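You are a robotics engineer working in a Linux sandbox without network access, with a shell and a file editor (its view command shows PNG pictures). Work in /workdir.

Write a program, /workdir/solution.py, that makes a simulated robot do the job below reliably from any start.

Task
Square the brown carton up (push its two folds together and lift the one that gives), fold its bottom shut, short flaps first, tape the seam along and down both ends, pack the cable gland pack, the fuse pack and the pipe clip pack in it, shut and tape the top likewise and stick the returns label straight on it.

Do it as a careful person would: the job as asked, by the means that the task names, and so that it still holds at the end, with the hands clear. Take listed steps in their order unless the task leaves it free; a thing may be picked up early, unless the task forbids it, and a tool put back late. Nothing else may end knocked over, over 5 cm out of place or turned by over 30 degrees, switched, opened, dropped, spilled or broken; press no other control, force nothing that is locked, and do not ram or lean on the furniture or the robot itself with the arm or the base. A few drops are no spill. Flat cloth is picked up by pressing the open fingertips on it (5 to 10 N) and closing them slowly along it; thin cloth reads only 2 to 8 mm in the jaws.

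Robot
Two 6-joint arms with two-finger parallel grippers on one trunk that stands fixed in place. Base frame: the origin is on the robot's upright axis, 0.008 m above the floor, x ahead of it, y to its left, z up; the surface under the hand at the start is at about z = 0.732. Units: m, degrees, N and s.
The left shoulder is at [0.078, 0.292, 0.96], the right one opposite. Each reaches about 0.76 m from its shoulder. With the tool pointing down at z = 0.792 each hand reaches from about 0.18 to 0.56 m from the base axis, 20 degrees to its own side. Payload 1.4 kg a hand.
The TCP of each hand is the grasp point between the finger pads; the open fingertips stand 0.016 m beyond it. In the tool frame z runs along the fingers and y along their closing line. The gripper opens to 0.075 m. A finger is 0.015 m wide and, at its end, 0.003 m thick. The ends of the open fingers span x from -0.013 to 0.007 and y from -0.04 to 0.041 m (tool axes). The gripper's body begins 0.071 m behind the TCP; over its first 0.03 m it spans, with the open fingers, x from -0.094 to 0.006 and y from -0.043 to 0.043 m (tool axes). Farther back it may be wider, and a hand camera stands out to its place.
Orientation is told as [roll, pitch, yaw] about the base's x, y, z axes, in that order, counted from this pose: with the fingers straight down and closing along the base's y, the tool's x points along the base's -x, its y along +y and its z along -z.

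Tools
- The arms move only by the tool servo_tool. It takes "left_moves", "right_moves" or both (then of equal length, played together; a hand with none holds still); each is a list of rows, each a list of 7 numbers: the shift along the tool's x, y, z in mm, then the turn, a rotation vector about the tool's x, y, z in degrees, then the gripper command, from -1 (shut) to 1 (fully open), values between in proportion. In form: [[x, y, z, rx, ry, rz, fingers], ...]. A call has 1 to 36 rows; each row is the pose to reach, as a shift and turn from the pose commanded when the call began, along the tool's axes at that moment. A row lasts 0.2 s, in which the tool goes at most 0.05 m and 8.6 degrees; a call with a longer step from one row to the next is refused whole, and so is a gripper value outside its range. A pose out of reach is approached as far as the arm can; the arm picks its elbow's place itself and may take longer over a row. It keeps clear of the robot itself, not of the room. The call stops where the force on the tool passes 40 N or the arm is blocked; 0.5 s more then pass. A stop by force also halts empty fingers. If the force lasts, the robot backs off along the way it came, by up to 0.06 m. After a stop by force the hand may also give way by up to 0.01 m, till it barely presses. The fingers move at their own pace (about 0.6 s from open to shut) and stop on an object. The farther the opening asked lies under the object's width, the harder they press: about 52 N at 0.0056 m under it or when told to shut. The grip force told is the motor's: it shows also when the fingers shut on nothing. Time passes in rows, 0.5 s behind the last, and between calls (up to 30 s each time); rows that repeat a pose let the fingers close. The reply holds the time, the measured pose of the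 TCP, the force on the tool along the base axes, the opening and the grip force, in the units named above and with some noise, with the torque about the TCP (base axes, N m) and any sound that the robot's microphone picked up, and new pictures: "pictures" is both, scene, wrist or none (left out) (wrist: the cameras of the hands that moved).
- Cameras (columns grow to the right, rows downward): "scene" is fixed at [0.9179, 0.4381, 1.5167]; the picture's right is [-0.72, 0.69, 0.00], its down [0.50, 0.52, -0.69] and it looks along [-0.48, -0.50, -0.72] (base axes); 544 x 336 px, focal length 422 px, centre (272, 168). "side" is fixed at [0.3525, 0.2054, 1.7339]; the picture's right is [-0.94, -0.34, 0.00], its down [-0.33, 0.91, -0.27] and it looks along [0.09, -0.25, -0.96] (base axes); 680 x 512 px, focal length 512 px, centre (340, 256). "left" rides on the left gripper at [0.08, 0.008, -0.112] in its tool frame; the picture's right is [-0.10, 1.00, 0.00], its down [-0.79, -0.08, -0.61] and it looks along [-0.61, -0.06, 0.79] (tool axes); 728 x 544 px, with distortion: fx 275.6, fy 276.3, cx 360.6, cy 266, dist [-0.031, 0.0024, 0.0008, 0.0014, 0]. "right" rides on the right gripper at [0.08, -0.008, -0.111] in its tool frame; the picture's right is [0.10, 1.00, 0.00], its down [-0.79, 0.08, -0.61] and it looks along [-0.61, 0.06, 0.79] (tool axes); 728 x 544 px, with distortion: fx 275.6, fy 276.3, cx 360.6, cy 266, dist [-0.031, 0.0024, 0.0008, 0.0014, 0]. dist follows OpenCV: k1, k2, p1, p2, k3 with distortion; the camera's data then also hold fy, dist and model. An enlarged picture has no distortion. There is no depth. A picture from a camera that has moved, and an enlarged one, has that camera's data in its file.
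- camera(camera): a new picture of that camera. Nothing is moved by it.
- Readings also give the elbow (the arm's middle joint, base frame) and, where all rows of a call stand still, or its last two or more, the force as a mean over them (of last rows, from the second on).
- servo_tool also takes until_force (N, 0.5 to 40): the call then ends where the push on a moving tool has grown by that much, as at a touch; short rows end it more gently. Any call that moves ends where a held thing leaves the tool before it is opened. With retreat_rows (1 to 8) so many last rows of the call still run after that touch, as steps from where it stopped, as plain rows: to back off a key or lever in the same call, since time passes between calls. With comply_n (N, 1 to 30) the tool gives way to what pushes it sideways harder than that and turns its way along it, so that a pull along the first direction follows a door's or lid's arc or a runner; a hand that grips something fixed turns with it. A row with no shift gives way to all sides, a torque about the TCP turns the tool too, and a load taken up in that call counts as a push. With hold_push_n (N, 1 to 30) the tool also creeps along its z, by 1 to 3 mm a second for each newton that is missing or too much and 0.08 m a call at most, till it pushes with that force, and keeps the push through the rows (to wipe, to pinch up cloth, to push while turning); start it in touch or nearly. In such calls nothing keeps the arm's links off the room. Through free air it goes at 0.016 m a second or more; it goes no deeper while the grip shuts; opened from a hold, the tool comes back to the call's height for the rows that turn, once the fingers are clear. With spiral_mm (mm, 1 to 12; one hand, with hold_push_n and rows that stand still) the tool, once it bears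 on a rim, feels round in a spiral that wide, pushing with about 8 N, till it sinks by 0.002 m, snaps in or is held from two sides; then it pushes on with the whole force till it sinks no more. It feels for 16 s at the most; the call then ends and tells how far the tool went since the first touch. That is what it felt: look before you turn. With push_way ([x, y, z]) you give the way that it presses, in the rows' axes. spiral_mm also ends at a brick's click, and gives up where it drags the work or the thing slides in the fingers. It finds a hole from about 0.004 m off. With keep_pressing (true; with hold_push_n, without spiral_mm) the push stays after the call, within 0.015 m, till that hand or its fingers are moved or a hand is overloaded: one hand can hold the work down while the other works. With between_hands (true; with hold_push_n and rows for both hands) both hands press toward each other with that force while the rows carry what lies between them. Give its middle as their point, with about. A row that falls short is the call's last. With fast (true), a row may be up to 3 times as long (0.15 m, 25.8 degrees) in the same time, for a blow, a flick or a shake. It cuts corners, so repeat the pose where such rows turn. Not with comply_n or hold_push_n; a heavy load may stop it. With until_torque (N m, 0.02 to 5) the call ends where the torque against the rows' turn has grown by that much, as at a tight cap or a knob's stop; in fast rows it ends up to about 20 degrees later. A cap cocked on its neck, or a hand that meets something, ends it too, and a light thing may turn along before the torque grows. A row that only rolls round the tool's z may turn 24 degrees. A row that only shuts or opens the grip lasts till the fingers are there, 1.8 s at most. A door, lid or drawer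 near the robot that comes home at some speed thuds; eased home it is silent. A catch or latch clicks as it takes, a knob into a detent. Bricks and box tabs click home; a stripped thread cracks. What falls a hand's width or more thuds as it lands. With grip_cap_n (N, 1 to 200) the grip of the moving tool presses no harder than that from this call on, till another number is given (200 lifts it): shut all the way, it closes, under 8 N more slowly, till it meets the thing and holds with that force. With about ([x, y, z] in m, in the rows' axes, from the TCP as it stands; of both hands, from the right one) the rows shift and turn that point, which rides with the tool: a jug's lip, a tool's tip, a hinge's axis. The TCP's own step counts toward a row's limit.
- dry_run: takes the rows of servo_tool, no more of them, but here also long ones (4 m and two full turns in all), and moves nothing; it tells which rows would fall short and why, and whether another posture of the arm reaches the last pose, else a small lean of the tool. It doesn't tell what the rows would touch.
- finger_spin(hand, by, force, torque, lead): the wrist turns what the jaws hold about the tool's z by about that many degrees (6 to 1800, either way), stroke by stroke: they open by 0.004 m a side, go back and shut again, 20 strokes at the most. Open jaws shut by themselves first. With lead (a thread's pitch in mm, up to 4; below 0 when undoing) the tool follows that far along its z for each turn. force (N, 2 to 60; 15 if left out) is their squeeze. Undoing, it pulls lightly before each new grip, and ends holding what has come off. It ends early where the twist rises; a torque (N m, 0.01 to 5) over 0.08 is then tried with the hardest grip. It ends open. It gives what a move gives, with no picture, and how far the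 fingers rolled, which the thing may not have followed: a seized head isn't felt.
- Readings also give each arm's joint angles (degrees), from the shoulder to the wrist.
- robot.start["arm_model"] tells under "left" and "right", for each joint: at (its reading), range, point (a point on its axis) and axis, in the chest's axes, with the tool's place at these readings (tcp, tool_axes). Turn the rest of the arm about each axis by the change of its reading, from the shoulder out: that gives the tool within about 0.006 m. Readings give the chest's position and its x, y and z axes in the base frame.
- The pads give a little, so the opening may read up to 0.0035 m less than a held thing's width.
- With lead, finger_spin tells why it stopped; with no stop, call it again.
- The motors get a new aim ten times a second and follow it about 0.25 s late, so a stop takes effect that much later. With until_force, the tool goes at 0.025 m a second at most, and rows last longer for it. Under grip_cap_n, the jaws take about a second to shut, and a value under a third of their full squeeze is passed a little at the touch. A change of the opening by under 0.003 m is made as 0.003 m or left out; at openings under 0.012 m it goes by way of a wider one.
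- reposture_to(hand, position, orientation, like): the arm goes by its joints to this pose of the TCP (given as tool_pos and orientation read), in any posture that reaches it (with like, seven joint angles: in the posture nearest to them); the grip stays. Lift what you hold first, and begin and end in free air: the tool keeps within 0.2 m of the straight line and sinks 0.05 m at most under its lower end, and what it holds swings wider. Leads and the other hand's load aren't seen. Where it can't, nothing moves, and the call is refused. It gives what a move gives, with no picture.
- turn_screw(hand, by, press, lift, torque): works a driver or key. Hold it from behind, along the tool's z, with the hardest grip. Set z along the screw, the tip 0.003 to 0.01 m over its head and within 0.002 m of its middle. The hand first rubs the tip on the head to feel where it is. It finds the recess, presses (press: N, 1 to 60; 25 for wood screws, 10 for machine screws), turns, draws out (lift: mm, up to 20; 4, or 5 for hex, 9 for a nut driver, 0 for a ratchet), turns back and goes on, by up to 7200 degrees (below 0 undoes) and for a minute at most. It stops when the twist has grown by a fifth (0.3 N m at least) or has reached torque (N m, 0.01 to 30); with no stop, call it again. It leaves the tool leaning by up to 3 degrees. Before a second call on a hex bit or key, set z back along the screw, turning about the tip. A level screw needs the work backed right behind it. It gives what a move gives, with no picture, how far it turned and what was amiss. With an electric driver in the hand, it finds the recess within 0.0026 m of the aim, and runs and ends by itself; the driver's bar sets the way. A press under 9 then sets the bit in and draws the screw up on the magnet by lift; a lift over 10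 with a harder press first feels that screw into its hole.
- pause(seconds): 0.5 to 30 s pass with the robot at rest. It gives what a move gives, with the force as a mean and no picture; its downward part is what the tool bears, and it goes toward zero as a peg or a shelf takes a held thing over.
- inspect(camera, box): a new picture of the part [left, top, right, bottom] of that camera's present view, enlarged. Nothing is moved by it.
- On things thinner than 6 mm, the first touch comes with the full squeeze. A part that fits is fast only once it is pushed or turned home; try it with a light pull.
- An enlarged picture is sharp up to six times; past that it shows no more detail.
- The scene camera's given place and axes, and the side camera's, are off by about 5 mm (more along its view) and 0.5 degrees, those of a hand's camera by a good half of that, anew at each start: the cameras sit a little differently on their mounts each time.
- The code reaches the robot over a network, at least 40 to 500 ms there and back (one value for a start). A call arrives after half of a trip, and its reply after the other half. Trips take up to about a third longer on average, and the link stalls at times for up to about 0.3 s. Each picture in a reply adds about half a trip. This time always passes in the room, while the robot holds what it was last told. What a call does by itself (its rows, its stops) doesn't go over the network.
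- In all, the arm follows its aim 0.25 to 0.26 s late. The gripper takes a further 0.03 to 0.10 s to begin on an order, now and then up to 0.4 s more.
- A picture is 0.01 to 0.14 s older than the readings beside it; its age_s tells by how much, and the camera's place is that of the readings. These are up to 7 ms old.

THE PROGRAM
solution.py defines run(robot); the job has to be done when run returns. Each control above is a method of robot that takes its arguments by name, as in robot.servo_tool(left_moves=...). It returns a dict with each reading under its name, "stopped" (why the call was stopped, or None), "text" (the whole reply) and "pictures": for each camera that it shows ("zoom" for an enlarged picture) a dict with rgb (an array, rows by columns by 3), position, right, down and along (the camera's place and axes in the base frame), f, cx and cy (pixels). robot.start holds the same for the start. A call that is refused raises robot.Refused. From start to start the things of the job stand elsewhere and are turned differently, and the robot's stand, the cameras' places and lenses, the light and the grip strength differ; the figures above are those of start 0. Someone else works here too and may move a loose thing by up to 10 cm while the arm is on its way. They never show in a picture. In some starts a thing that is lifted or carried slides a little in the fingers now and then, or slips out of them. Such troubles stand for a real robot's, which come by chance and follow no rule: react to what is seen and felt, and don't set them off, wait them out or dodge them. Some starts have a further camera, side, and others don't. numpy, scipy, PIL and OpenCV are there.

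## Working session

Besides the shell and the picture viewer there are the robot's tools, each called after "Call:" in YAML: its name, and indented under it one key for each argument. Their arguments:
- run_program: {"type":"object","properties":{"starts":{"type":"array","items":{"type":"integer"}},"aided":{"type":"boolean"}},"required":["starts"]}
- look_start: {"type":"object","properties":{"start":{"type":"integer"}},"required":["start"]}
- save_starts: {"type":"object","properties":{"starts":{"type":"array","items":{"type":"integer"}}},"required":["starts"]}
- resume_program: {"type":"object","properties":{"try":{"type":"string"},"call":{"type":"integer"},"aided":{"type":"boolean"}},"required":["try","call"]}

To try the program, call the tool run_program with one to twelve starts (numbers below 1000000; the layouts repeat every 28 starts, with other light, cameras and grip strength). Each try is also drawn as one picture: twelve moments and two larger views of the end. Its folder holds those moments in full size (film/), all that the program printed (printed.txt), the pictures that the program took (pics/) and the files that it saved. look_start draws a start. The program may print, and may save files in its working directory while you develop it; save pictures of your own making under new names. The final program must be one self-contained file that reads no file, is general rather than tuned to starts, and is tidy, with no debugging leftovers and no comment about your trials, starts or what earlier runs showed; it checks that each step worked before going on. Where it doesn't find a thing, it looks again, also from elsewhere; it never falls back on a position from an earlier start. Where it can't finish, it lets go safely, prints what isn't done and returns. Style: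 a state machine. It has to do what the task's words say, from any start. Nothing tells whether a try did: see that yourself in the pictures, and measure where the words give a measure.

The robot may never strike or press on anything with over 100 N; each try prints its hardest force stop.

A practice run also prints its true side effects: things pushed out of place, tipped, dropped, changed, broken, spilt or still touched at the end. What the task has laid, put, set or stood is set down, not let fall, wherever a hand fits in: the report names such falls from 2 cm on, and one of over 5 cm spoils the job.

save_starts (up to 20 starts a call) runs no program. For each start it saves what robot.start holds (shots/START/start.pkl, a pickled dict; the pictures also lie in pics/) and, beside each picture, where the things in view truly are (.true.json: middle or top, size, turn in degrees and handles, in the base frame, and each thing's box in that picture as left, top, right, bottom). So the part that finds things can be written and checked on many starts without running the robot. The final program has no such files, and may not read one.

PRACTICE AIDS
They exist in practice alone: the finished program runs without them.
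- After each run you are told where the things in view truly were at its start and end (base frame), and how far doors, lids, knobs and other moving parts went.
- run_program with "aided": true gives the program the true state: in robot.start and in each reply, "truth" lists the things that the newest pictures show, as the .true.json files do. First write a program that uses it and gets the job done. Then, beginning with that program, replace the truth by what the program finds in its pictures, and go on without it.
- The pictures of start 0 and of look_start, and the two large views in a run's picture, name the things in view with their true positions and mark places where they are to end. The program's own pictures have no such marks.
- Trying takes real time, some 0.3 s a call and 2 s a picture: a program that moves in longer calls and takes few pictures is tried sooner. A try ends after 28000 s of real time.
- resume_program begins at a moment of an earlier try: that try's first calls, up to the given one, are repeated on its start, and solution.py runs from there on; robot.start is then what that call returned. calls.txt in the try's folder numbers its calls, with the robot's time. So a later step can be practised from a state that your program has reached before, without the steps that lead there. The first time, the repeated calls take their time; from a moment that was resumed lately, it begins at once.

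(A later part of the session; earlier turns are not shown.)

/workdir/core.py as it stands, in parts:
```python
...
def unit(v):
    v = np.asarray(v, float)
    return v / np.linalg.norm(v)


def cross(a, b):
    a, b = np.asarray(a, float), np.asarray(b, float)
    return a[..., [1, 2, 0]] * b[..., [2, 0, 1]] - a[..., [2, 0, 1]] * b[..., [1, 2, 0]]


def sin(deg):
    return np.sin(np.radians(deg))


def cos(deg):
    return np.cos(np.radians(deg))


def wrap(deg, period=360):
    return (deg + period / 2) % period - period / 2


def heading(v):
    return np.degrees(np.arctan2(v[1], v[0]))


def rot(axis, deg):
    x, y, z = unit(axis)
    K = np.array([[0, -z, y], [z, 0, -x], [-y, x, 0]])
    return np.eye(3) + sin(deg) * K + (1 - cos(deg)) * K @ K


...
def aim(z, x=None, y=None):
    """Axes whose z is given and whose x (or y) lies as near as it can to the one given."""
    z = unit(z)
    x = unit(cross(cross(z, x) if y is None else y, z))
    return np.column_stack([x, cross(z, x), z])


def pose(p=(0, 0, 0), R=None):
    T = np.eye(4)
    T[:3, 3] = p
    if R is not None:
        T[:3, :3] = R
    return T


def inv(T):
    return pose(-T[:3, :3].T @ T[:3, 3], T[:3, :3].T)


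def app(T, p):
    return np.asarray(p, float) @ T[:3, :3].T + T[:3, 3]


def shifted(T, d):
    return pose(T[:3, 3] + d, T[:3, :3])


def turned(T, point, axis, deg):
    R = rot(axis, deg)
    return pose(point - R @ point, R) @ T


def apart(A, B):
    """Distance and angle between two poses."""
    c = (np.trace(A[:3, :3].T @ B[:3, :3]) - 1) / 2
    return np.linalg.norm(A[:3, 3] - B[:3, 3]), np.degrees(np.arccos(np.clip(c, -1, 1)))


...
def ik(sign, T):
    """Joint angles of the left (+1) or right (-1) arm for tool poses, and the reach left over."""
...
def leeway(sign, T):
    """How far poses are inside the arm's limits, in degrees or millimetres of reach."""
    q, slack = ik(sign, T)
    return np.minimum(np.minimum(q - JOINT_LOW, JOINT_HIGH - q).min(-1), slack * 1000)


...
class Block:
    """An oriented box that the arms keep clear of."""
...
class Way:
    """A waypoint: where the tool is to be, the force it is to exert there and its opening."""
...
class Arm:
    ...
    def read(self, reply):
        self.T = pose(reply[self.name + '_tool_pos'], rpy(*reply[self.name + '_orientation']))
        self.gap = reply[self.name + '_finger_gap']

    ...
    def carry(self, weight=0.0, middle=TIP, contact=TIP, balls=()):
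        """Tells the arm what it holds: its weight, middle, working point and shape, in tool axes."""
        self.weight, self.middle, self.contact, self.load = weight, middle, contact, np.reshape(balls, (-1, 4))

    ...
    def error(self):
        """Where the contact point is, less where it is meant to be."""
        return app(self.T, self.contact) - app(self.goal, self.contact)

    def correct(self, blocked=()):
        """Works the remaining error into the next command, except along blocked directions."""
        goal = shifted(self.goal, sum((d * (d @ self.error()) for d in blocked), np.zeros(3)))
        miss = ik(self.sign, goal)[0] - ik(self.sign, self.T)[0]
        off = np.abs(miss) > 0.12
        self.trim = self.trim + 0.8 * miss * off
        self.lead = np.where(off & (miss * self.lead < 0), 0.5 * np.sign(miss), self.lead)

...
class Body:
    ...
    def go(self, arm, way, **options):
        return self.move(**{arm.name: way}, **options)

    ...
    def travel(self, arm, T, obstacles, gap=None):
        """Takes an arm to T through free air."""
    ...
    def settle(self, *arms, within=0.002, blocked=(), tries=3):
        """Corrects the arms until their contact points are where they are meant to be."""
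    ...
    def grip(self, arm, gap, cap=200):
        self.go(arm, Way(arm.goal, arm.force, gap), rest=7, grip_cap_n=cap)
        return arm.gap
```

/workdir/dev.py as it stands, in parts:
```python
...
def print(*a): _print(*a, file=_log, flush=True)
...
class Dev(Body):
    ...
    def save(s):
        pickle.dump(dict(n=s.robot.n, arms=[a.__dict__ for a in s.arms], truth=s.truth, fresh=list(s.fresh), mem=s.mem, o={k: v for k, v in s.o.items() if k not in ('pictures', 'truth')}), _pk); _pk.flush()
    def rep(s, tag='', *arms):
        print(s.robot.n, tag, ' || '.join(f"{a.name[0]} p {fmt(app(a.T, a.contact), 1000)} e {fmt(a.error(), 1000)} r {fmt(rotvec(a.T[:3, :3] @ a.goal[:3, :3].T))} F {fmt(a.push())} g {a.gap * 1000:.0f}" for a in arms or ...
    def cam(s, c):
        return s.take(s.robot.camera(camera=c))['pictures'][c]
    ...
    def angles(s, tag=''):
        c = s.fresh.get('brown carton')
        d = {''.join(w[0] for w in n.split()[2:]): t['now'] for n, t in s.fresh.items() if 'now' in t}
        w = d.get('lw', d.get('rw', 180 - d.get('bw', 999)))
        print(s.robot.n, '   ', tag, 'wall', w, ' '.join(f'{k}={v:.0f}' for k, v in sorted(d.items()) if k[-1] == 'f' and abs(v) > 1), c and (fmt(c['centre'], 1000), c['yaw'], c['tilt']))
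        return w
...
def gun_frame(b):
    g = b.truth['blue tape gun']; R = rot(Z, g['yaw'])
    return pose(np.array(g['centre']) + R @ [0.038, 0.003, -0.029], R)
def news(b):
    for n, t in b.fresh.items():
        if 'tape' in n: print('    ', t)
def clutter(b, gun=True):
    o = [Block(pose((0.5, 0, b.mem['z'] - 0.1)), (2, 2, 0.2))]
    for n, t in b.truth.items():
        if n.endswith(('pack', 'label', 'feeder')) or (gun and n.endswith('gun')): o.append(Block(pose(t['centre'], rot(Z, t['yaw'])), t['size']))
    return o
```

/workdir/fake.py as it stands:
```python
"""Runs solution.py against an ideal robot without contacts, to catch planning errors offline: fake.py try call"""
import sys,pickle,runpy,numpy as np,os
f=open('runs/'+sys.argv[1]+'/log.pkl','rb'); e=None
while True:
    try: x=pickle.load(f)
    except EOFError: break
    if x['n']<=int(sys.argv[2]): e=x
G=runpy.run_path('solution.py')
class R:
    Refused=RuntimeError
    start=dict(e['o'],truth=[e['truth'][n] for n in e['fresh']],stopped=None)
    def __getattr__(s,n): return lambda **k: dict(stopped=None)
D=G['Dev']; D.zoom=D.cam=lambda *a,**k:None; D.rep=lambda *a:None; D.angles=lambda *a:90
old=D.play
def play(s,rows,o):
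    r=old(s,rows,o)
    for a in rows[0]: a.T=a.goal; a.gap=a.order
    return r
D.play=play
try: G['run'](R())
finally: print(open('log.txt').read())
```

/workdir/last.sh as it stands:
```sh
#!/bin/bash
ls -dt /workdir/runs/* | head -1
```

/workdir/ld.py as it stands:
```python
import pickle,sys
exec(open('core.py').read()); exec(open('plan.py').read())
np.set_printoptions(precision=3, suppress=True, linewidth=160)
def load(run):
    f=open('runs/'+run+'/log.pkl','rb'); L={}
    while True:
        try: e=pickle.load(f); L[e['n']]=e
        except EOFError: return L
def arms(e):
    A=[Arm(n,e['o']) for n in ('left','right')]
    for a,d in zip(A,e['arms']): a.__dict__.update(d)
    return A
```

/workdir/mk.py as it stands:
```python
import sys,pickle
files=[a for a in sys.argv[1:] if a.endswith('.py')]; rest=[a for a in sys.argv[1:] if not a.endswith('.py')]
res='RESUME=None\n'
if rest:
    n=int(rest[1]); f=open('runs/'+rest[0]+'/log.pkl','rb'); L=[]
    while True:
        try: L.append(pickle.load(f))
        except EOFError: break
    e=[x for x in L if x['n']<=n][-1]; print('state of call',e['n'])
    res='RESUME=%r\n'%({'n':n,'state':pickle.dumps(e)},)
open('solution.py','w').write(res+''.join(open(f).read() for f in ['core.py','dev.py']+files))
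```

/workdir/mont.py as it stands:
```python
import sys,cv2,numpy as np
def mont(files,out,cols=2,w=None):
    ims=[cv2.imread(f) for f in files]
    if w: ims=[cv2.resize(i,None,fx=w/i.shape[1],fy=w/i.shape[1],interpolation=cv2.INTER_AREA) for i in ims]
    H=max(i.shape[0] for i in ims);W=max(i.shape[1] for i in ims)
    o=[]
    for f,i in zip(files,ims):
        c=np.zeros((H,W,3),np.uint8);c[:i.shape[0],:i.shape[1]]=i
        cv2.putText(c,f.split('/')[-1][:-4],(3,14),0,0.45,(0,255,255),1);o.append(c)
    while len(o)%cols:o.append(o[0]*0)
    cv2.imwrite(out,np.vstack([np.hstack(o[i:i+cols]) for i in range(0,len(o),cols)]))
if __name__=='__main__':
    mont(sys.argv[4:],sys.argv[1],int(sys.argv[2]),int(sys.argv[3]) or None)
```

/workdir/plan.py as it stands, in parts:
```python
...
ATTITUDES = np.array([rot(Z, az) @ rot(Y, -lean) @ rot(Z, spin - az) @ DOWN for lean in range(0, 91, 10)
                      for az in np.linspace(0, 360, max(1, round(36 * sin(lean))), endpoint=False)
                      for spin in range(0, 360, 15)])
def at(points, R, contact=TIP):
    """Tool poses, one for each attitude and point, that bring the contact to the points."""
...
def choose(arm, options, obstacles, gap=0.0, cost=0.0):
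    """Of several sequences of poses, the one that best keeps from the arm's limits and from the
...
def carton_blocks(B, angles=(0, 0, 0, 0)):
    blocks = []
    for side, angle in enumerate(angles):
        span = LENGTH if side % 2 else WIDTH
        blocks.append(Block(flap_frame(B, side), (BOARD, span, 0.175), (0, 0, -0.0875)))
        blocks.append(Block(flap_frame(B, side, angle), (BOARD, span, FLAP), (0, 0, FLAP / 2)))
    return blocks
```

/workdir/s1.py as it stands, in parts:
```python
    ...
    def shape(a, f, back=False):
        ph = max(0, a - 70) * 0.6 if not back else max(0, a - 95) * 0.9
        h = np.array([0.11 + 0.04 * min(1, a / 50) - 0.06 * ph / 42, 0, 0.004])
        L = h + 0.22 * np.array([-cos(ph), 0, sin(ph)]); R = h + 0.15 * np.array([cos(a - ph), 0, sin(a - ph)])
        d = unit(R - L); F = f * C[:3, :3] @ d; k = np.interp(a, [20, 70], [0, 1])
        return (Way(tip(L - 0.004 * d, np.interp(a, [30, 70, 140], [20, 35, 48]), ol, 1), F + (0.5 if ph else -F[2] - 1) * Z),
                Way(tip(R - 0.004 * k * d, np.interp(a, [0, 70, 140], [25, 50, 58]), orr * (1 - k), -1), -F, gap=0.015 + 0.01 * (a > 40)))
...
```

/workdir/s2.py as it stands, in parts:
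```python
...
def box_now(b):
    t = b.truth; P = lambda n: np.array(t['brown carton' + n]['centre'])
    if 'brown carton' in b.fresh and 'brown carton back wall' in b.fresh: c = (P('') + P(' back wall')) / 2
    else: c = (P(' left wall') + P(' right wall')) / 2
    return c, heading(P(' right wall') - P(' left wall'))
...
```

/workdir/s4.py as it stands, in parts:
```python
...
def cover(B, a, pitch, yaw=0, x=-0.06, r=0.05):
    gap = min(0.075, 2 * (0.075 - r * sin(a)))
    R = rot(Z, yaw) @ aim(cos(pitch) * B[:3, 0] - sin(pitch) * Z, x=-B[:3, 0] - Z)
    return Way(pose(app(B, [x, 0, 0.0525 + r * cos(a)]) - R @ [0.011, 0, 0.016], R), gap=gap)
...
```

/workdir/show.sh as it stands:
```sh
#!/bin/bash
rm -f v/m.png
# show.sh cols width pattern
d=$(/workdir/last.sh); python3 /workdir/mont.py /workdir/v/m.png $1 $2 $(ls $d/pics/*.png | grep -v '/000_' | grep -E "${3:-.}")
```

View /workdir/runs/042_start22/film.png

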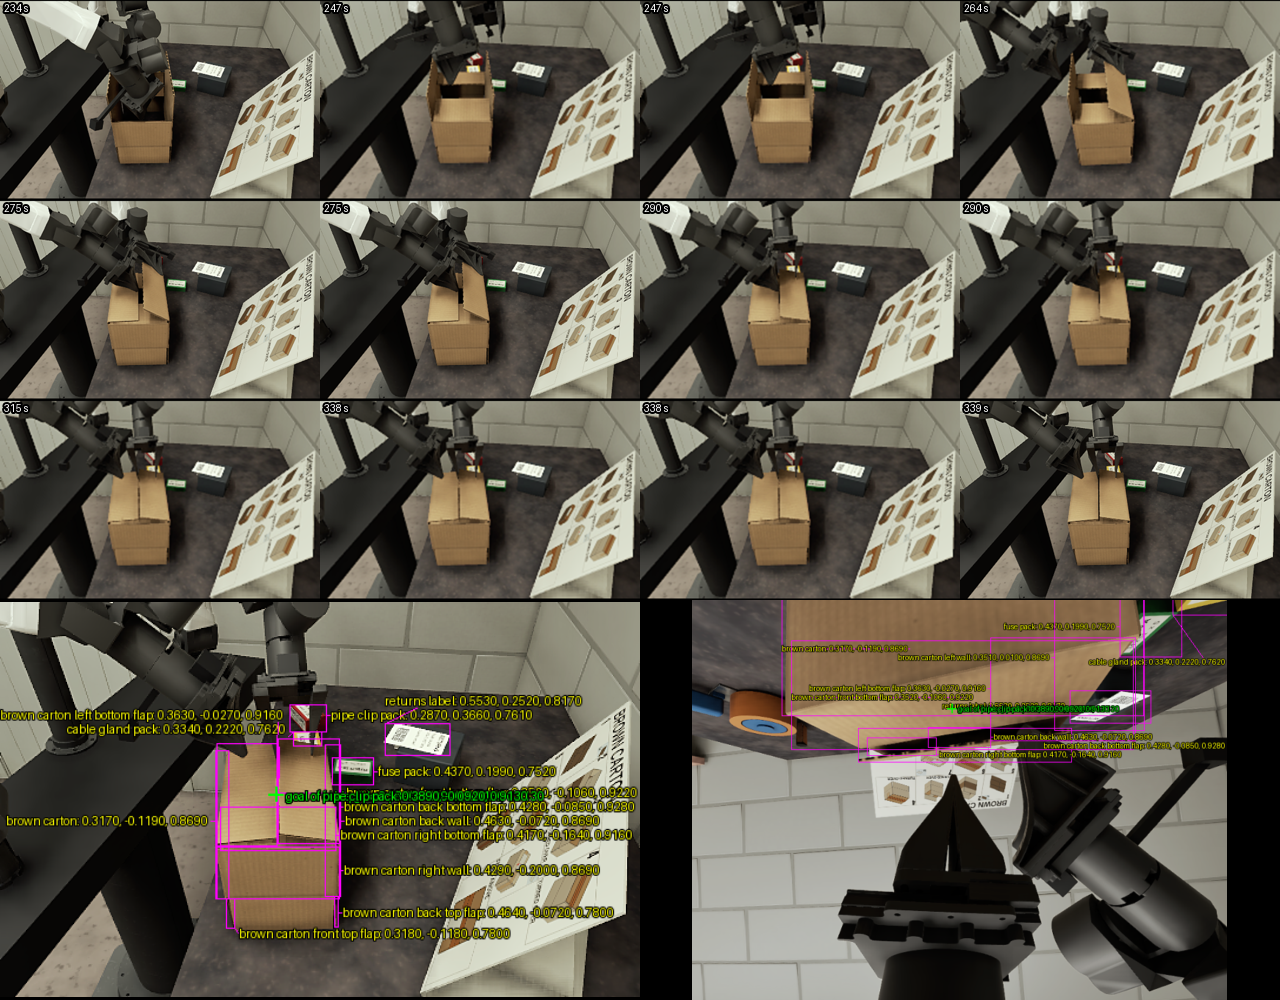

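```bash
cd /workdir && cat > s5.py <<'E'
ROLLER = np.array([0.103, -0.061, 0.029])
GUN_BALLS = np.array([(0.03 * cos(a), 0.03 * sin(a), 0.029, 0.031) for a in range(0, 360, 60)] + [(0.07, -0.04, 0.029, 0.028), (0.092, -0.05, 0.015, 0.016), (0.092, -0.05, 0.043, 0.016)] + [(x, -0.02, 0.029, 0.018) for x in (-0.08, -0.11, -0.14, -0.17)])
def gun_grip(tau, gx=-0.085, flip=True, z=0.02):
    return pose([gx, -0.02, z], aim([sin(tau), 0, -cos(tau)], y=[0, -1 if flip else 1, 0]))
def gun_at(p, t, pitch):
    R = aim(cross(Z, t), x=-(cos(45 - pitch) * t + sin(45 - pitch) * Z))
    return pose(p - R @ ROLLER, R)
def look_pose(b, arm, p, O, dist=0.3, want=-Z):
    along = unit([-0.61, -0.06 * arm.sign, 0.79])
    return choose(arm, at(p, ATTITUDES, np.array([0.08, 0.008 * arm.sign, -0.112]) + dist * along), [O], arm.gap, 4 * (1 - ATTITUDES @ along @ want))[0]
def pick_gun(b, G, flip, O, taus=(20,), then=None):
    R = b.right
    opts = np.array([[g @ gun_grip(t, flip=flip) for g in [shifted(G, 0.07 * Z), G] + ([shifted(then, 0.02 * Z), then] if then is not None else [])] for t in taus])
    P = choose(R, opts, [clutter(b, False)] * opts.shape[1], 0.05)
    b.travel(R, P[0], O + [Block(G, (0.3, 0.13, 0.06), (-0.038, -0.003, 0.03))], 0.05)
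    b.go(R, P[1], speed=0.1); b.settle(R); b.grip(R, 0); b.rep('gun', R)
    H = inv(P[1]) @ G
    R.carry(4.3, app(H, [0, -0.01, 0.029]), app(H, ROLLER), np.column_stack([app(H, GUN_BALLS[:, :3]), GUN_BALLS[:, 3]]))
    b.mem['H'] = inv(H)
    if then is None: return b.go(R, P[0], speed=0.1)
    b.go(R, [shifted(P[1], 0.02 * Z), P[2]], speed=0.1); b.go(R, P[3], speed=0.04); R.carry(); b.grip(R, 0.05); b.go(R, shifted(P[3], 0.07 * Z))
E
cat > e9.py <<'E'
def run(robot):
    b = Dev(robot); L, R = b.arms
    c, yaw = box_now(b); B = b.mem['B'] = pose(c, rot(Z, yaw)); print(c, yaw)
    O = clutter(b) + carton_blocks(B, (90,) * 4)
    b.travel(R, look_pose(b, R, np.array([0.42, -0.5, 0.77]), O), O, 0.05); b.cam('right'); news(b)
    for a, f in ((65, 2), (75, 8), (90, 18)):
        W = cover(B, a, 45, r=0.062); b.go(L, Way(W.T, -f * Z, W.gap), speed=0.06); b.settle(L, blocked=[Z]); b.rep(a, L); b.angles()
    G = gun_frame(b); h = app(G, [-0.085, -0.02, 0]); rel = wrap(heading(G[:3, 0]) - heading(h - [0.06, -0.3, 0])); print('rel', rel)
    if rel < 72:
        G2 = turned(G, app(G, [-0.038, 0, 0]), Z, 80 - rel)
        pick_gun(b, G, False, O, (0, 10, 20), G2)
        b.travel(R, look_pose(b, R, G2[:3, 3], O), O, 0.05); b.cam('right'); news(b); G = gun_frame(b)
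    pick_gun(b, G, True, O); b.cam('right'); news(b); b.angles()
E
python3 mk.py plan.py s2.py s4.py s5.py e9.py 042_start22 99
```

```text
state of call 98
```

Call:
resume_program:
  try: "042_start22"
  call: 99
  aided: true

```text
start 22: the program crashed; ended at 354 s after 12 calls; force stops 0; side effects: pk carton back bottom is still touched; picture: runs/043_start22/film.png
truly, at the start (base frame, m): brown carton middle [0.388, 0.018, 0.744], turned -83.0 degrees; cable gland pack middle [0.334, 0.222, 0.762], turned -67.0 degrees; brown carton inside top [0.344, 0.013, 0.821], turned -83.0 degrees; fuse pack middle [0.437, 0.199, 0.752], turned -172.0 degrees; pipe clip pack middle [0.287, 0.366, 0.761], turned -46.0 degrees; returns label middle [0.553, 0.252, 0.817], turned -97.0 degrees; brown carton front bottom flap middle [0.3, 0.008, 0.744], turned to 0.0 degrees (shut 90.0, open 0.0); brown carton left bottom flap middle [0.299, 0.043, 0.751], turned to 0.0 degrees (shut 90.0, open 0.0); brown carton back bottom flap middle [0.318, -0.141, 0.753], turned to 0.0 degrees (shut 90.0, open 0.0); brown carton right bottom flap middle [0.326, -0.176, 0.747], turned to -0.0 degrees (shut 90.0, open 0.0); brown carton left wall middle [0.384, 0.053, 0.751], turned to 2.0 degrees (shut 90.0, open 0.0); brown carton back wall middle [0.406, -0.13, 0.753], turned to 178.0 degrees (shut 90.0, open 0.0); brown carton right wall middle [0.411, -0.166, 0.747], turned to 2.0 degrees (shut 90.0, open 0.0); brown carton front top flap middle [0.476, 0.029, 0.744], turned to 0.0 degrees (shut 90.0, open 0.0); brown carton left top flap middle [0.468, 0.064, 0.751], turned to 0.0 degrees (shut 90.0, open 0.0); brown carton back top flap middle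 [0.494, -0.12, 0.753], turned to 0.0 degrees (shut 90.0, open 0.0)
truly, at the end (base frame, m): brown carton middle [0.3, -0.144, 0.869], turned -64.0 degrees; cable gland pack middle [0.334, 0.222, 0.762], turned -67.0 degrees; brown carton inside top [0.368, -0.109, 0.913], turned -64.0 degrees; fuse pack middle [0.437, 0.199, 0.752], turned -172.0 degrees; pipe clip pack middle [0.287, 0.366, 0.761], turned -46.0 degrees; returns label middle [0.553, 0.252, 0.817], turned -97.0 degrees; brown carton left bottom flap middle [0.336, -0.047, 0.916], turned to 88.8 degrees (shut 90.0, open 0.0); brown carton back bottom flap middle [0.415, -0.093, 0.946], turned to 46.4 degrees (shut 90.0, open 0.0); brown carton left wall middle [0.32, -0.012, 0.869], turned to 87.4 degrees (shut 90.0, open 0.0); brown carton front bottom flap middle [0.327, -0.13, 0.942], turned to 53.0 degrees (shut 90.0, open 0.0); brown carton back wall middle [0.44, -0.081, 0.869], turned to 92.6 degrees (shut 90.0, open 0.0); brown carton right bottom flap middle [0.404, -0.178, 0.916], turned to 88.6 degrees (shut 90.0, open 0.0); brown carton left top flap middle [0.32, -0.012, 0.784], turned to -0.0 degrees (shut 90.0, open 0.0); brown carton back top flap middle [0.439, -0.082, 0.78], turned to 1.4 degrees (shut 90.0, open 0.0); brown carton right wall middle [0.42, -0.212, 0.869], turned to 87.4 degrees (shut 90.0, open 0.0); brown carton front top flap middle [0.3, -0.143, 0.78], turned to 1.1 degrees (shut 90.0, open 0.0)
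truly, parts that move: brown carton front bottom flap turns from 90 (shut) to 0 (open) degrees: 0 at the start, -1.4 to 90.3 on the way, 53 at the end; brown carton left bottom flap turns from 90 (shut) to 0 (open) degrees: 0 at the start, 0 to 99.9 on the way, 88.8 at the end; brown carton back bottom flap turns from 90 (shut) to 0 (open) degrees: 0 at the start, -1.4 to 77.3 on the way, 46.4 at the end; brown carton right bottom flap turns from 90 (shut) to 0 (open) degrees: -0 at the start, -0 to 97.7 on the way, 88.6 at the end; brown carton left wall turns from 90 (shut) to 0 (open) degrees: 2 at the start, 2 to 87.5 on the way, 87.4 at the end; brown carton back wall turns from 90 (shut) to 0 (open) degrees: 178 at the start, 92.5 to 178 on the way, 92.6 at the end; brown carton right wall turns from 90 (shut) to 0 (open) degrees: 2 at the start, 2 to 87.5 on the way, 87.4 at the end; brown carton front top flap turns from 90 (shut) to 0 (open) degrees: 0 at the start, 0 to 3.7 on the way, 1.1 at the end
Traceback (most recent call last):
  File "solution.py", line 692, in run
    G = gun_frame(b); h = app(G, [-0.085, -0.02, 0]); rel = wrap(heading(G[:3, 0]) - heading(h - [0.06, -0.3, 0])); print('rel', rel)
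  File "solution.py", line 482, in gun_frame
    g = b.truth['blue tape gun']; R = rot(Z, g['yaw'])
        ~~~~~~~^^^^^^^^^^^^^^^^^
KeyError: 'blue tape gun'
```

```bash
cd /workdir && cat $(./last.sh)/log.txt | cut -c1-250; tail -3 $(./last.sh)/printed.txt
```

```text
[ 0.39  -0.096  0.869] -69.62356478616361
choose right free 32 room 4.87 z [-0.04 -0.64 -0.77] x [-0.24 -0.74  0.63]
103 65 l p 372,-45,951 e -0,2,-4 r 0,0,0 F -1,-0,-0 g 38
103      wall 87.4 bbf=50 btf=-1 fbf=53 ftf=2 lbf=89 rbf=89 ('296,-139,869', -64.0, 90)
107 75 l p 373,-45,952 e 2,2,7 r 0,-0,0 F -1,-3,-9 g 32
107      wall 87.4 bbf=46 fbf=53 ftf=1 lbf=89 rbf=89 ('299,-140,869', -64.0, 90)
111 90 l p 369,-48,942 e -3,-1,13 r -1,1,1 F -5,-5,-18 g 31
111      wall 87.4 bbf=46 btf=1 fbf=53 ftf=1 lbf=89 rbf=89 ('300,-144,869', -64.0, 90)
    g = b.truth['blue tape gun']; R = rot(Z, g['yaw'])
        ~~~~~~~^^^^^^^^^^^^^^^^^
KeyError: 'blue tape gun'
```

View /workdir/runs/043_start22/film.png

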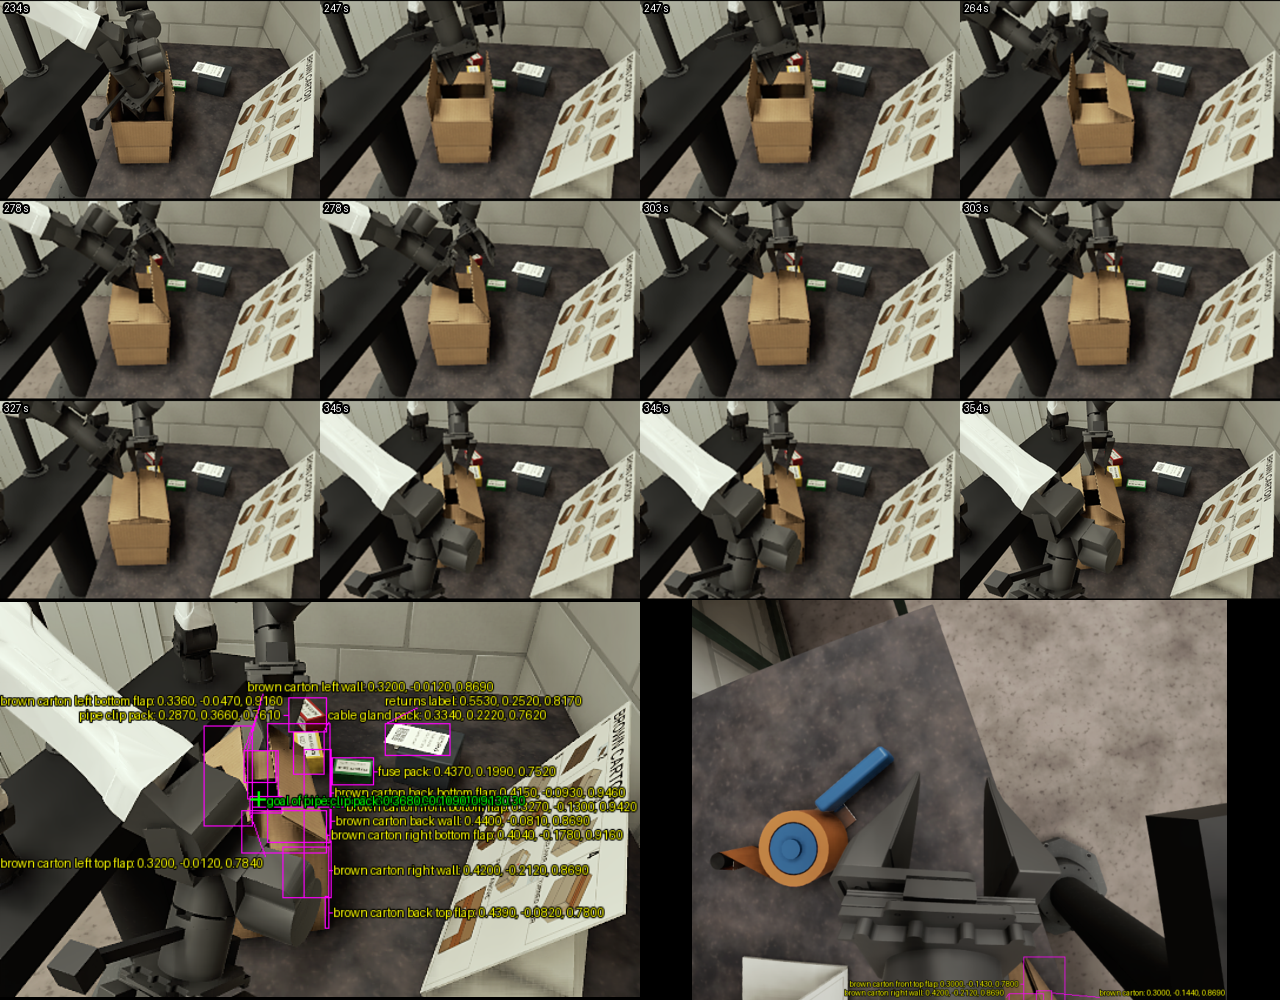

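```bash
cd /workdir && python3 - <<'E'
exec(open('ld.py').read())
L=load('043_start22')
for n,e in L.items():
    t=e['truth']; print(n,t['brown carton']['centre'],t['brown carton']['yaw'],t['brown carton front bottom flap']['now'],t['brown carton back bottom flap']['now'],e['o']['left_finger_gap'],e['o']['left_tool_pos'])
    if n>104: break
E
ls runs/043_start22/pics
```

```text
100 [0.317, -0.119, 0.869] -70.0 86.5 76.8 0.0503 [0.3864, -0.0228, 0.9426]
102 [0.299, -0.136, 0.869] -65.0 53.0 50.8 0.0378 [0.3737, -0.0332, 0.9616]
103 [0.296, -0.139, 0.869] -64.0 53.0 49.5 0.0378 [0.3678, -0.0343, 0.9627]
104 [0.298, -0.138, 0.869] -64.0 53.0 47.3 0.032 [0.3686, -0.0327, 0.9629]
105 [0.298, -0.138, 0.869] -64.0 53.0 46.7 0.032 [0.3691, -0.0325, 0.963]
130_right.json
130_right.png
```

```bash
cd /workdir && cat runs/043_start22/pics/130_right.json | head -c 900; echo; cat >> s5.py <<'E'
def rays(c, px):
    px = np.asarray(px, float).reshape(-1, 1, 2)
    K = np.array([[c['f'], 0, c['cx']], [0, c.get('fy', c['f']), c['cy']], [0, 0, 1]])
    u = cv2.undistortPoints(px, K, np.array(c.get('dist', [0.0] * 5), float))[:, 0]
    return u[:, :1] * c['right'] + u[:, 1:] * c['down'] + c['along']
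def ground(c, px, z):
    d = rays(c, px); return c['position'] + d * (z - c['position'][2]) / d[:, 2:]
def see_gun(c, z):
    hsv = cv2.cvtColor(np.asarray(c['rgb'], np.uint8), cv2.COLOR_RGB2HSV)
    n, lab, st, _ = cv2.connectedComponentsWithStats(cv2.morphologyEx(cv2.inRange(hsv, (95, 110, 50), (125, 255, 255)), cv2.MORPH_CLOSE, np.ones((3, 3))))
    hub = handle = None
    for k in range(1, n):
        if st[k, 4] < 200: continue
        px = np.argwhere(lab == k)[:, ::-1]; P = ground(c, px, z + 0.053)[:, :2].astype(np.float32)
        m, size, a = cv2.minAreaRect(P * 1000); print(m, size)
        if min(size) > 55 and max(size) < 95: hub = np.array(m) / 1000
        if min(size) < 55 and 90 < max(size) < 160: handle = np.array(cv2.minAreaRect(ground(c, px, z + 0.029)[:, :2].astype(np.float32) * 1000)[0]) / 1000
    return pose([*hub, z], rot(Z, heading(hub - handle) - heading([0.123, 0.02])))
E
cat > e9.py <<'E'
def run(robot):
    b = Dev(robot); L, R = b.arms
    c, yaw = box_now(b); B = b.mem['B'] = pose(c, rot(Z, yaw)); print(c, yaw)
    O = clutter(b) + carton_blocks(B, (90,) * 4)
    b.go(L, Way(shifted(L.goal, L.error() * [1, 1, 0]), -20 * Z)); L.correct([X, Y, Z]); b.go(L, Way(L.goal, L.force)); b.rep('', L); b.angles()
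    b.travel(R, look_pose(b, R, np.array([0.5, -0.5, 0.77]), O), O, 0.05); G = see_gun(b.cam('right'), b.mem['z'])
    h = app(G, [-0.085, -0.02, 0]); rel = wrap(heading(G[:3, 0]) - heading(h - [0.06, -0.3, 0])); print('rel', rel, G[:3, 3])
    if rel < 72:
        G2 = shifted(turned(G, app(G, [-0.085, 0, 0]), Z, 85 - rel), -0.0 * X)
        pick_gun(b, G, False, O, (0, 10, 20, 30), G2)
        b.travel(R, look_pose(b, R, app(G2, [-0.04, 0, 0]), O), O, 0.05); G = see_gun(b.cam('right'), b.mem['z']); print(apart(G, G2))
    pick_gun(b, G, True, O); b.cam('right'); news(b); b.angles()
E
python3 mk.py plan.py s2.py s4.py s5.py e9.py 042_start22 99
```

```text
{"position": [0.4033, -0.487, 1.0708], "right": [-0.9882, 0.1421, -0.0563], "down": [0.1442, 0.989, -0.0355], "along": [0.0506, -0.0431, -0.9978], "f": 275.6, "cx": 360.6, "cy": 266.0, "fy": 276.3, "dist": [-0.031, 0.0024, 0.0008, 0.0014, 0], "model": "radial", "age_s": 0.112}
state of call 98
```

Call:
resume_program:
  try: "042_start22"
  call: 99
  aided: true

```text
start 22: the program crashed; ended at 347 s after 4 calls; force stops 0; side effects: pk carton back bottom is still touched; pk carton front bottom is still touched; picture: runs/044_start22/film.png
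truly, at the start (base frame, m): brown carton middle [0.388, 0.018, 0.744], turned -83.0 degrees; cable gland pack middle [0.334, 0.222, 0.762], turned -67.0 degrees; brown carton inside top [0.344, 0.013, 0.821], turned -83.0 degrees; fuse pack middle [0.437, 0.199, 0.752], turned -172.0 degrees; pipe clip pack middle [0.287, 0.366, 0.761], turned -46.0 degrees; returns label middle [0.553, 0.252, 0.817], turned -97.0 degrees; brown carton front bottom flap middle [0.3, 0.008, 0.744], turned to 0.0 degrees (shut 90.0, open 0.0); brown carton left bottom flap middle [0.299, 0.043, 0.751], turned to 0.0 degrees (shut 90.0, open 0.0); brown carton back bottom flap middle [0.318, -0.141, 0.753], turned to 0.0 degrees (shut 90.0, open 0.0); brown carton right bottom flap middle [0.326, -0.176, 0.747], turned to -0.0 degrees (shut 90.0, open 0.0); brown carton left wall middle [0.384, 0.053, 0.751], turned to 2.0 degrees (shut 90.0, open 0.0); brown carton back wall middle [0.406, -0.13, 0.753], turned to 178.0 degrees (shut 90.0, open 0.0); brown carton right wall middle [0.411, -0.166, 0.747], turned to 2.0 degrees (shut 90.0, open 0.0); brown carton front top flap middle [0.476, 0.029, 0.744], turned to 0.0 degrees (shut 90.0, open 0.0); brown carton left top flap middle [0.468, 0.064, 0.751], turned to 0.0 degrees (shut 90.0, open 0.0); brown carton back top flap middle [0.494, -0.12, 0.753], turned to 0.0 degrees (shut 90.0, open 0.0)
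truly, at the end (base frame, m): brown carton middle [0.319, -0.118, 0.869], turned -70.0 degrees; cable gland pack middle [0.334, 0.222, 0.762], turned -67.0 degrees; fuse pack middle [0.437, 0.199, 0.752], turned -172.0 degrees; pipe clip pack middle [0.287, 0.366, 0.761], turned -46.0 degrees; returns label middle [0.553, 0.252, 0.817], turned -97.0 degrees; brown carton left bottom flap middle [0.365, -0.026, 0.915], turned to 90.0 degrees (shut 90.0, open 0.0); brown carton back bottom flap middle [0.429, -0.084, 0.919], turned to 90.3 degrees (shut 90.0, open 0.0); brown carton left wall middle [0.353, 0.01, 0.869], turned to 87.4 degrees (shut 90.0, open 0.0); brown carton front bottom flap middle [0.354, -0.105, 0.92], turned to 89.2 degrees (shut 90.0, open 0.0); brown carton back wall middle [0.465, -0.071, 0.869], turned to 92.6 degrees (shut 90.0, open 0.0); brown carton right bottom flap middle [0.419, -0.163, 0.916], turned to 90.0 degrees (shut 90.0, open 0.0); brown carton left top flap middle [0.353, 0.01, 0.784], turned to -0.0 degrees (shut 90.0, open 0.0); brown carton right wall middle [0.431, -0.199, 0.869], turned to 87.4 degrees (shut 90.0, open 0.0); brown carton front top flap middle [0.319, -0.118, 0.78], turned to 1.3 degrees (shut 90.0, open 0.0); blue tape gun middle [0.629, -0.485, 0.771], turned 31.0 degrees; brown carton right top flap middle [0.43, -0.2, 0.784], turned to -0.0 degrees (shut 90.0, open 0.0)
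truly, parts that move: brown carton front bottom flap turns from 90 (shut) to 0 (open) degrees: 0 at the start, 0 to 90.3 on the way, 89.2 at the end; brown carton left bottom flap turns from 90 (shut) to 0 (open) degrees: 0 at the start, 0 to 90 on the way, 90 at the end; brown carton back bottom flap turns from 90 (shut) to 0 (open) degrees: 0 at the start, 0 to 90.3 on the way, 90.3 at the end; brown carton right bottom flap turns from 90 (shut) to 0 (open) degrees: -0 at the start, -0 to 90.1 on the way, 90 at the end; brown carton left wall turns from 90 (shut) to 0 (open) degrees: 2 at the start, 2 to 87.4 on the way, 87.4 at the end; brown carton back wall turns from 90 (shut) to 0 (open) degrees: 178 at the start, 92.6 to 178 on the way, 92.6 at the end; brown carton right wall turns from 90 (shut) to 0 (open) degrees: 2 at the start, 2 to 87.4 on the way, 87.4 at the end; brown carton front top flap turns from 90 (shut) to 0 (open) degrees: 0 at the start, 0 to 3 on the way, 1.3 at the end
Traceback (most recent call last):
  File "solution.py", line 708, in run
    b.travel(R, look_pose(b, R, np.array([0.5, -0.5, 0.77]), O), O, 0.05); G = see_gun(b.cam('right'), b.mem['z'])
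                                                                               ~~~~~~~^^^^^^^^^^^^^^^^^^^^^^^^^^^^
  File "solution.py", line 702, in see_gun
    return pose([*hub, z], rot(Z, heading(hub - handle) - heading([0.123, 0.02])))
                ^^^^^^^^^
TypeError: Value after * must be an iterable, not NoneType
```

```bash
cd /workdir && cat $(./last.sh)/log.txt | cut -c1-250; ./show.sh 3 450
```

```text
[ 0.39  -0.096  0.869] -69.62356478616361
101  l p 393,-29,922 e 2,5,-7 r 0,-0,-0 F -2,2,-15 g 50
101      wall 87.4 bbf=90 fbf=89 ftf=1 lbf=90 rbf=90 ('319,-118,869', -70.0, 90)
choose right free 26 room 5.60 z [-0.04 -0.64 -0.77] x [-0.24 -0.74  0.63]
(564.9356079101562, -541.9130249023438) (125.70374298095703, 26.44496726989746)
(672.947021484375, -468.60845947265625) (72.34093475341797, 44.61473083496094)
```

```bash
cd /workdir && cat > e9.py <<'E'
def run(robot):
    b = Dev(robot); L, R = b.arms; B = b.mem['B']
    O = clutter(b) + carton_blocks(B, (90,) * 4)
    G = gun_frame(b)
    h = app(G, [-0.085, -0.02, 0]); rel = wrap(heading(G[:3, 0]) - heading(h - [0.06, -0.3, 0])); print('rel', rel, G[:3, 3])
    if rel < 72:
        G2 = shifted(turned(G, app(G, [-0.085, 0, 0]), Z, 85 - rel), -0.06 * X)
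        pick_gun(b, G, False, O, (0, 10, 20, 30, 40), G2)
        b.travel(R, look_pose(b, R, app(G2, [-0.04, 0, 0]), O), O, 0.0); b.cam('right'); G = gun_frame(b); print(apart(G, G2))
    pick_gun(b, G, True, O); b.cam('right'); news(b); b.angles()
E
python3 mk.py plan.py s2.py s4.py s5.py e9.py 044_start22 103
```

```text
state of call 102
```

Call:
resume_program:
  try: "044_start22"
  call: 103
  aided: true

```text
start 22: the program crashed; ended at 347 s after 0 calls; force stops 0; side effects: pk carton back bottom is still touched; pk carton front bottom is still touched; picture: runs/045_start22/film.png
truly, at the start (base frame, m): brown carton middle [0.388, 0.018, 0.744], turned -83.0 degrees; cable gland pack middle [0.334, 0.222, 0.762], turned -67.0 degrees; brown carton inside top [0.344, 0.013, 0.821], turned -83.0 degrees; fuse pack middle [0.437, 0.199, 0.752], turned -172.0 degrees; pipe clip pack middle [0.287, 0.366, 0.761], turned -46.0 degrees; returns label middle [0.553, 0.252, 0.817], turned -97.0 degrees; brown carton front bottom flap middle [0.3, 0.008, 0.744], turned to 0.0 degrees (shut 90.0, open 0.0); brown carton left bottom flap middle [0.299, 0.043, 0.751], turned to 0.0 degrees (shut 90.0, open 0.0); brown carton back bottom flap middle [0.318, -0.141, 0.753], turned to 0.0 degrees (shut 90.0, open 0.0); brown carton right bottom flap middle [0.326, -0.176, 0.747], turned to -0.0 degrees (shut 90.0, open 0.0); brown carton left wall middle [0.384, 0.053, 0.751], turned to 2.0 degrees (shut 90.0, open 0.0); brown carton back wall middle [0.406, -0.13, 0.753], turned to 178.0 degrees (shut 90.0, open 0.0); brown carton right wall middle [0.411, -0.166, 0.747], turned to 2.0 degrees (shut 90.0, open 0.0); brown carton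 front top flap middle [0.476, 0.029, 0.744], turned to 0.0 degrees (shut 90.0, open 0.0); brown carton left top flap middle [0.468, 0.064, 0.751], turned to 0.0 degrees (shut 90.0, open 0.0); brown carton back top flap middle [0.494, -0.12, 0.753], turned to 0.0 degrees (shut 90.0, open 0.0)
truly, at the end (base frame, m): brown carton middle [0.319, -0.118, 0.869], turned -70.0 degrees; cable gland pack middle [0.334, 0.222, 0.762], turned -67.0 degrees; fuse pack middle [0.437, 0.199, 0.752], turned -172.0 degrees; pipe clip pack middle [0.287, 0.366, 0.761], turned -46.0 degrees; returns label middle [0.553, 0.252, 0.817], turned -97.0 degrees; brown carton left bottom flap middle [0.365, -0.026, 0.915], turned to 90.0 degrees (shut 90.0, open 0.0); brown carton back bottom flap middle [0.429, -0.084, 0.919], turned to 90.3 degrees (shut 90.0, open 0.0); brown carton left wall middle [0.353, 0.01, 0.869], turned to 87.4 degrees (shut 90.0, open 0.0); brown carton front bottom flap middle [0.354, -0.105, 0.92], turned to 89.2 degrees (shut 90.0, open 0.0); brown carton back wall middle [0.465, -0.071, 0.869], turned to 92.6 degrees (shut 90.0, open 0.0); brown carton right bottom flap middle [0.419, -0.163, 0.916], turned to 90.0 degrees (shut 90.0, open 0.0); brown carton left top flap middle [0.353, 0.01, 0.784], turned to -0.0 degrees (shut 90.0, open 0.0); brown carton right wall middle [0.431, -0.199, 0.869], turned to 87.4 degrees (shut 90.0, open 0.0); brown carton front top flap middle [0.319, -0.118, 0.78], turned to 1.3 degrees (shut 90.0, open 0.0); blue tape gun middle [0.629, -0.485, 0.771], turned 31.0 degrees; brown carton right top flap middle [0.43, -0.2, 0.784], turned to -0.0 degrees (shut 90.0, open 0.0)
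truly, parts that move: brown carton front bottom flap turns from 90 (shut) to 0 (open) degrees: 0 at the start, 0 to 90.3 on the way, 89.2 at the end; brown carton left bottom flap turns from 90 (shut) to 0 (open) degrees: 0 at the start, 0 to 90 on the way, 90 at the end; brown carton back bottom flap turns from 90 (shut) to 0 (open) degrees: 0 at the start, 0 to 90.3 on the way, 90.3 at the end; brown carton right bottom flap turns from 90 (shut) to 0 (open) degrees: -0 at the start, -0 to 90.1 on the way, 90 at the end; brown carton left wall turns from 90 (shut) to 0 (open) degrees: 2 at the start, 2 to 87.4 on the way, 87.4 at the end; brown carton back wall turns from 90 (shut) to 0 (open) degrees: 178 at the start, 92.6 to 178 on the way, 92.6 at the end; brown carton right wall turns from 90 (shut) to 0 (open) degrees: 2 at the start, 2 to 87.4 on the way, 87.4 at the end; brown carton front top flap turns from 90 (shut) to 0 (open) degrees: 0 at the start, 0 to 3 on the way, 1.3 at the end
Traceback (most recent call last):
  File "solution.py", line 706, in run
    G = gun_frame(b)
  File "solution.py", line 482, in gun_frame
    g = b.truth['blue tape gun']; R = rot(Z, g['yaw'])
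        ~~~~~~~^^^^^^^^^^^^^^^^^
KeyError: 'blue tape gun'
```

```bash
cd /workdir && cat $(./last.sh)/log.txt | cut -c1-250; ./show.sh 3 450
```

```text
(no output)
```

```bash
cd /workdir && sed -i "s/^    G = gun_frame(b)$/    b.truth['blue tape gun'] = dict(centre=[0.629, -0.485, 0.771], yaw=31, size=[0.3, 0.13, 0.058]); G = gun_frame(b)/; s/b.cam('right'); G = gun_frame(b); print(apart(G, G2))/b.cam('right'); news(b); G = gun_frame(b) if 'blue tape gun' in b.fresh else G2; print(apart(G, G2))/" e9.py && python3 mk.py plan.py s2.py s4.py s5.py e9.py 044_start22 103 && python3 fake.py 044_start22 103
```

```text
state of call 102
rel 53.604721994470964 [ 0.66  -0.463  0.742]
Traceback (most recent call last):
  File "/workdir/fake.py", line 20, in <module>
    try: G['run'](R())
         ~~~~~~~~^^^^^
  File "solution.py", line 710, in run
    pick_gun(b, G, False, O, (0, 10, 20, 30, 40), G2)
    ~~~~~~~~^^^^^^^^^^^^^^^^^^^^^^^^^^^^^^^^^^^^^^^^^
  File "solution.py", line 677, in pick_gun
    P = choose(R, opts, [clutter(b, False)] * opts.shape[1], 0.05)
  File "solution.py", line 519, in choose
    raise Setback('the %s arm cannot reach' % arm.name)
<run_path>.Setback: the right arm cannot reach
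```

```bash
cd /workdir && python3 - <<'E'
exec(open('ld.py').read()); exec(open('s5.py').read())
G=pose([0.66,-0.463,0.742],rot(Z,31))
for flip in (False,True):
  for gx in (-0.085,-0.13):
    print(flip,gx,[(t,int(min(leeway(-1,shifted(G,u*Z)@gun_grip(t,gx,flip)) for u in (0,0.05)))) for t in range(0,71,10)])
print(ik(-1,G@gun_grip(40,-0.085,True)))
E
python3 -c "
from PIL import Image
im=Image.open('/workdir/runs/043_start22/pics/130_right.png').crop((0,170,330,420)).resize((990,750),Image.LANCZOS); im.save('/workdir/v/m.png')"; ls runs/014_start15/pics runs/016_start15/pics
```

```text
False -0.085 [(0, -80), (10, -55), (20, -30), (30, -6), (40, 17), (50, 39), (60, 36), (70, 28)]
False -0.13 [(0, -53), (10, -29), (20, -7), (30, 14), (40, 34), (50, 43), (60, 33), (70, 25)]
True -0.085 [(0, -28), (10, -6), (20, -1), (30, 0), (40, -1), (50, -4), (60, -9), (70, -19)]
True -0.13 [(0, -6), (10, 1), (20, 3), (30, 4), (40, 4), (50, 2), (60, -1), (70, -10)]
(array([-35.419,  69.36 ,  63.274,  28.81 ,  53.906, 119.675]), np.float64(0.047417278017614806))
runs/014_start15/pics:
017_scene.json
017_scene.png
019_zoom.json
019_zoom.png
020_left.json
020_left.png
021_zoom.json
021_zoom.png
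024_zoom.json
024_zoom.png
025_left.json
025_left.png
026_zoom.json
026_zoom.png
029_zoom.json
029_zoom.png
030_left.json
030_left.png
032_zoom.json
032_zoom.png

runs/016_start15/pics:
018_scene.json
018_scene.png
029_zoom.json
029_zoom.png
036_zoom.json
036_zoom.png
042_zoom.json
042_zoom.png
049_zoom.json
049_zoom.png
053_zoom.json
053_zoom.png
```

View /workdir/v/m.png

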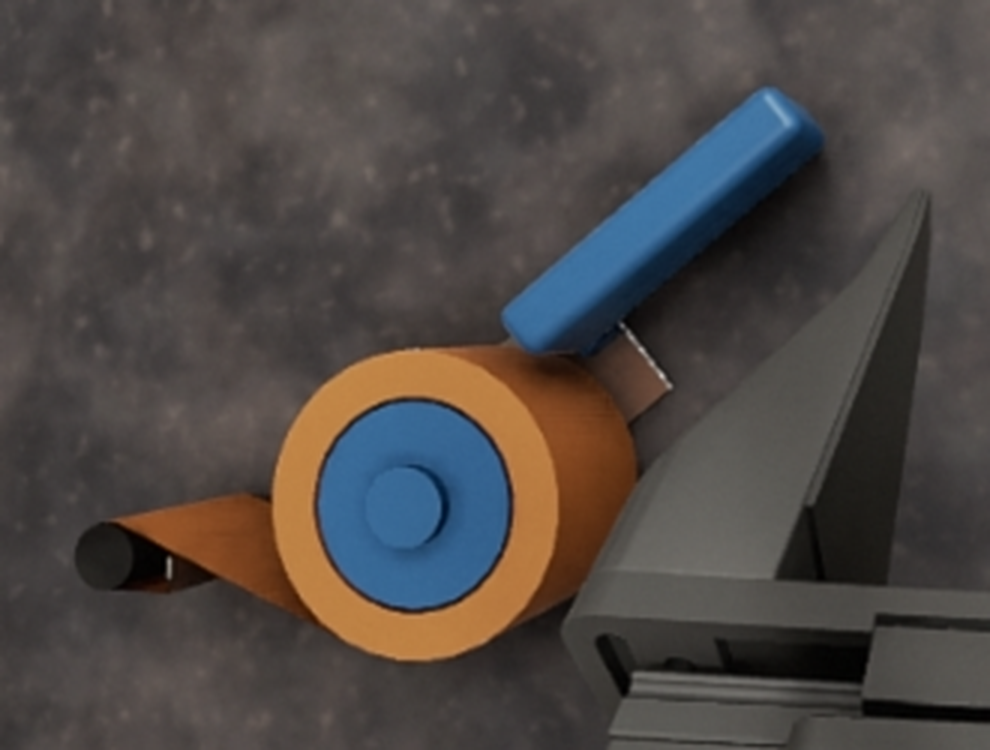

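```bash
cd /workdir && sed -i "s/(0, 10, 20, 30, 40), G2)/(0, 10, 20, 30, 35, 40, 45), G2)/" e9.py && python3 mk.py plan.py s2.py s4.py s5.py e9.py 044_start22 103 && python3 fake.py 044_start22 103
```

```text
state of call 102
rel 53.604721994470964 [ 0.66  -0.463  0.742]
Traceback (most recent call last):
  File "/workdir/fake.py", line 20, in <module>
    try: G['run'](R())
         ~~~~~~~~^^^^^
  File "solution.py", line 710, in run
    pick_gun(b, G, False, O, (0, 10, 20, 30, 35, 40, 45), G2)
    ~~~~~~~~^^^^^^^^^^^^^^^^^^^^^^^^^^^^^^^^^^^^^^^^^^^^^^^^^
  File "solution.py", line 677, in pick_gun
    P = choose(R, opts, [clutter(b, False)] * opts.shape[1], 0.05)
  File "solution.py", line 519, in choose
    raise Setback('the %s arm cannot reach' % arm.name)
<run_path>.Setback: the right arm cannot reach
```

```bash
cd /workdir && sed -i "s/-0.06 \* X)/[-0.13, 0.04, 0])/" e9.py && python3 mk.py plan.py s2.py s4.py s5.py e9.py 044_start22 103 && python3 fake.py 044_start22 103
```

```text
state of call 102
rel 53.604721994470964 [ 0.66  -0.463  0.742]
choose right free 19 room 0.92 z [ 0.61  0.36 -0.71] x [-0.61 -0.36 -0.71]
choose right free 27 room 2.74 z [ 0.13 -0.63 -0.77] x [-0.05 -0.78  0.63]
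(np.float64(0.0), np.float64(0.0))
choose right free 29 room 1.13 z [ 0.16  0.3  -0.94] x [0.44 0.83 0.34]
```

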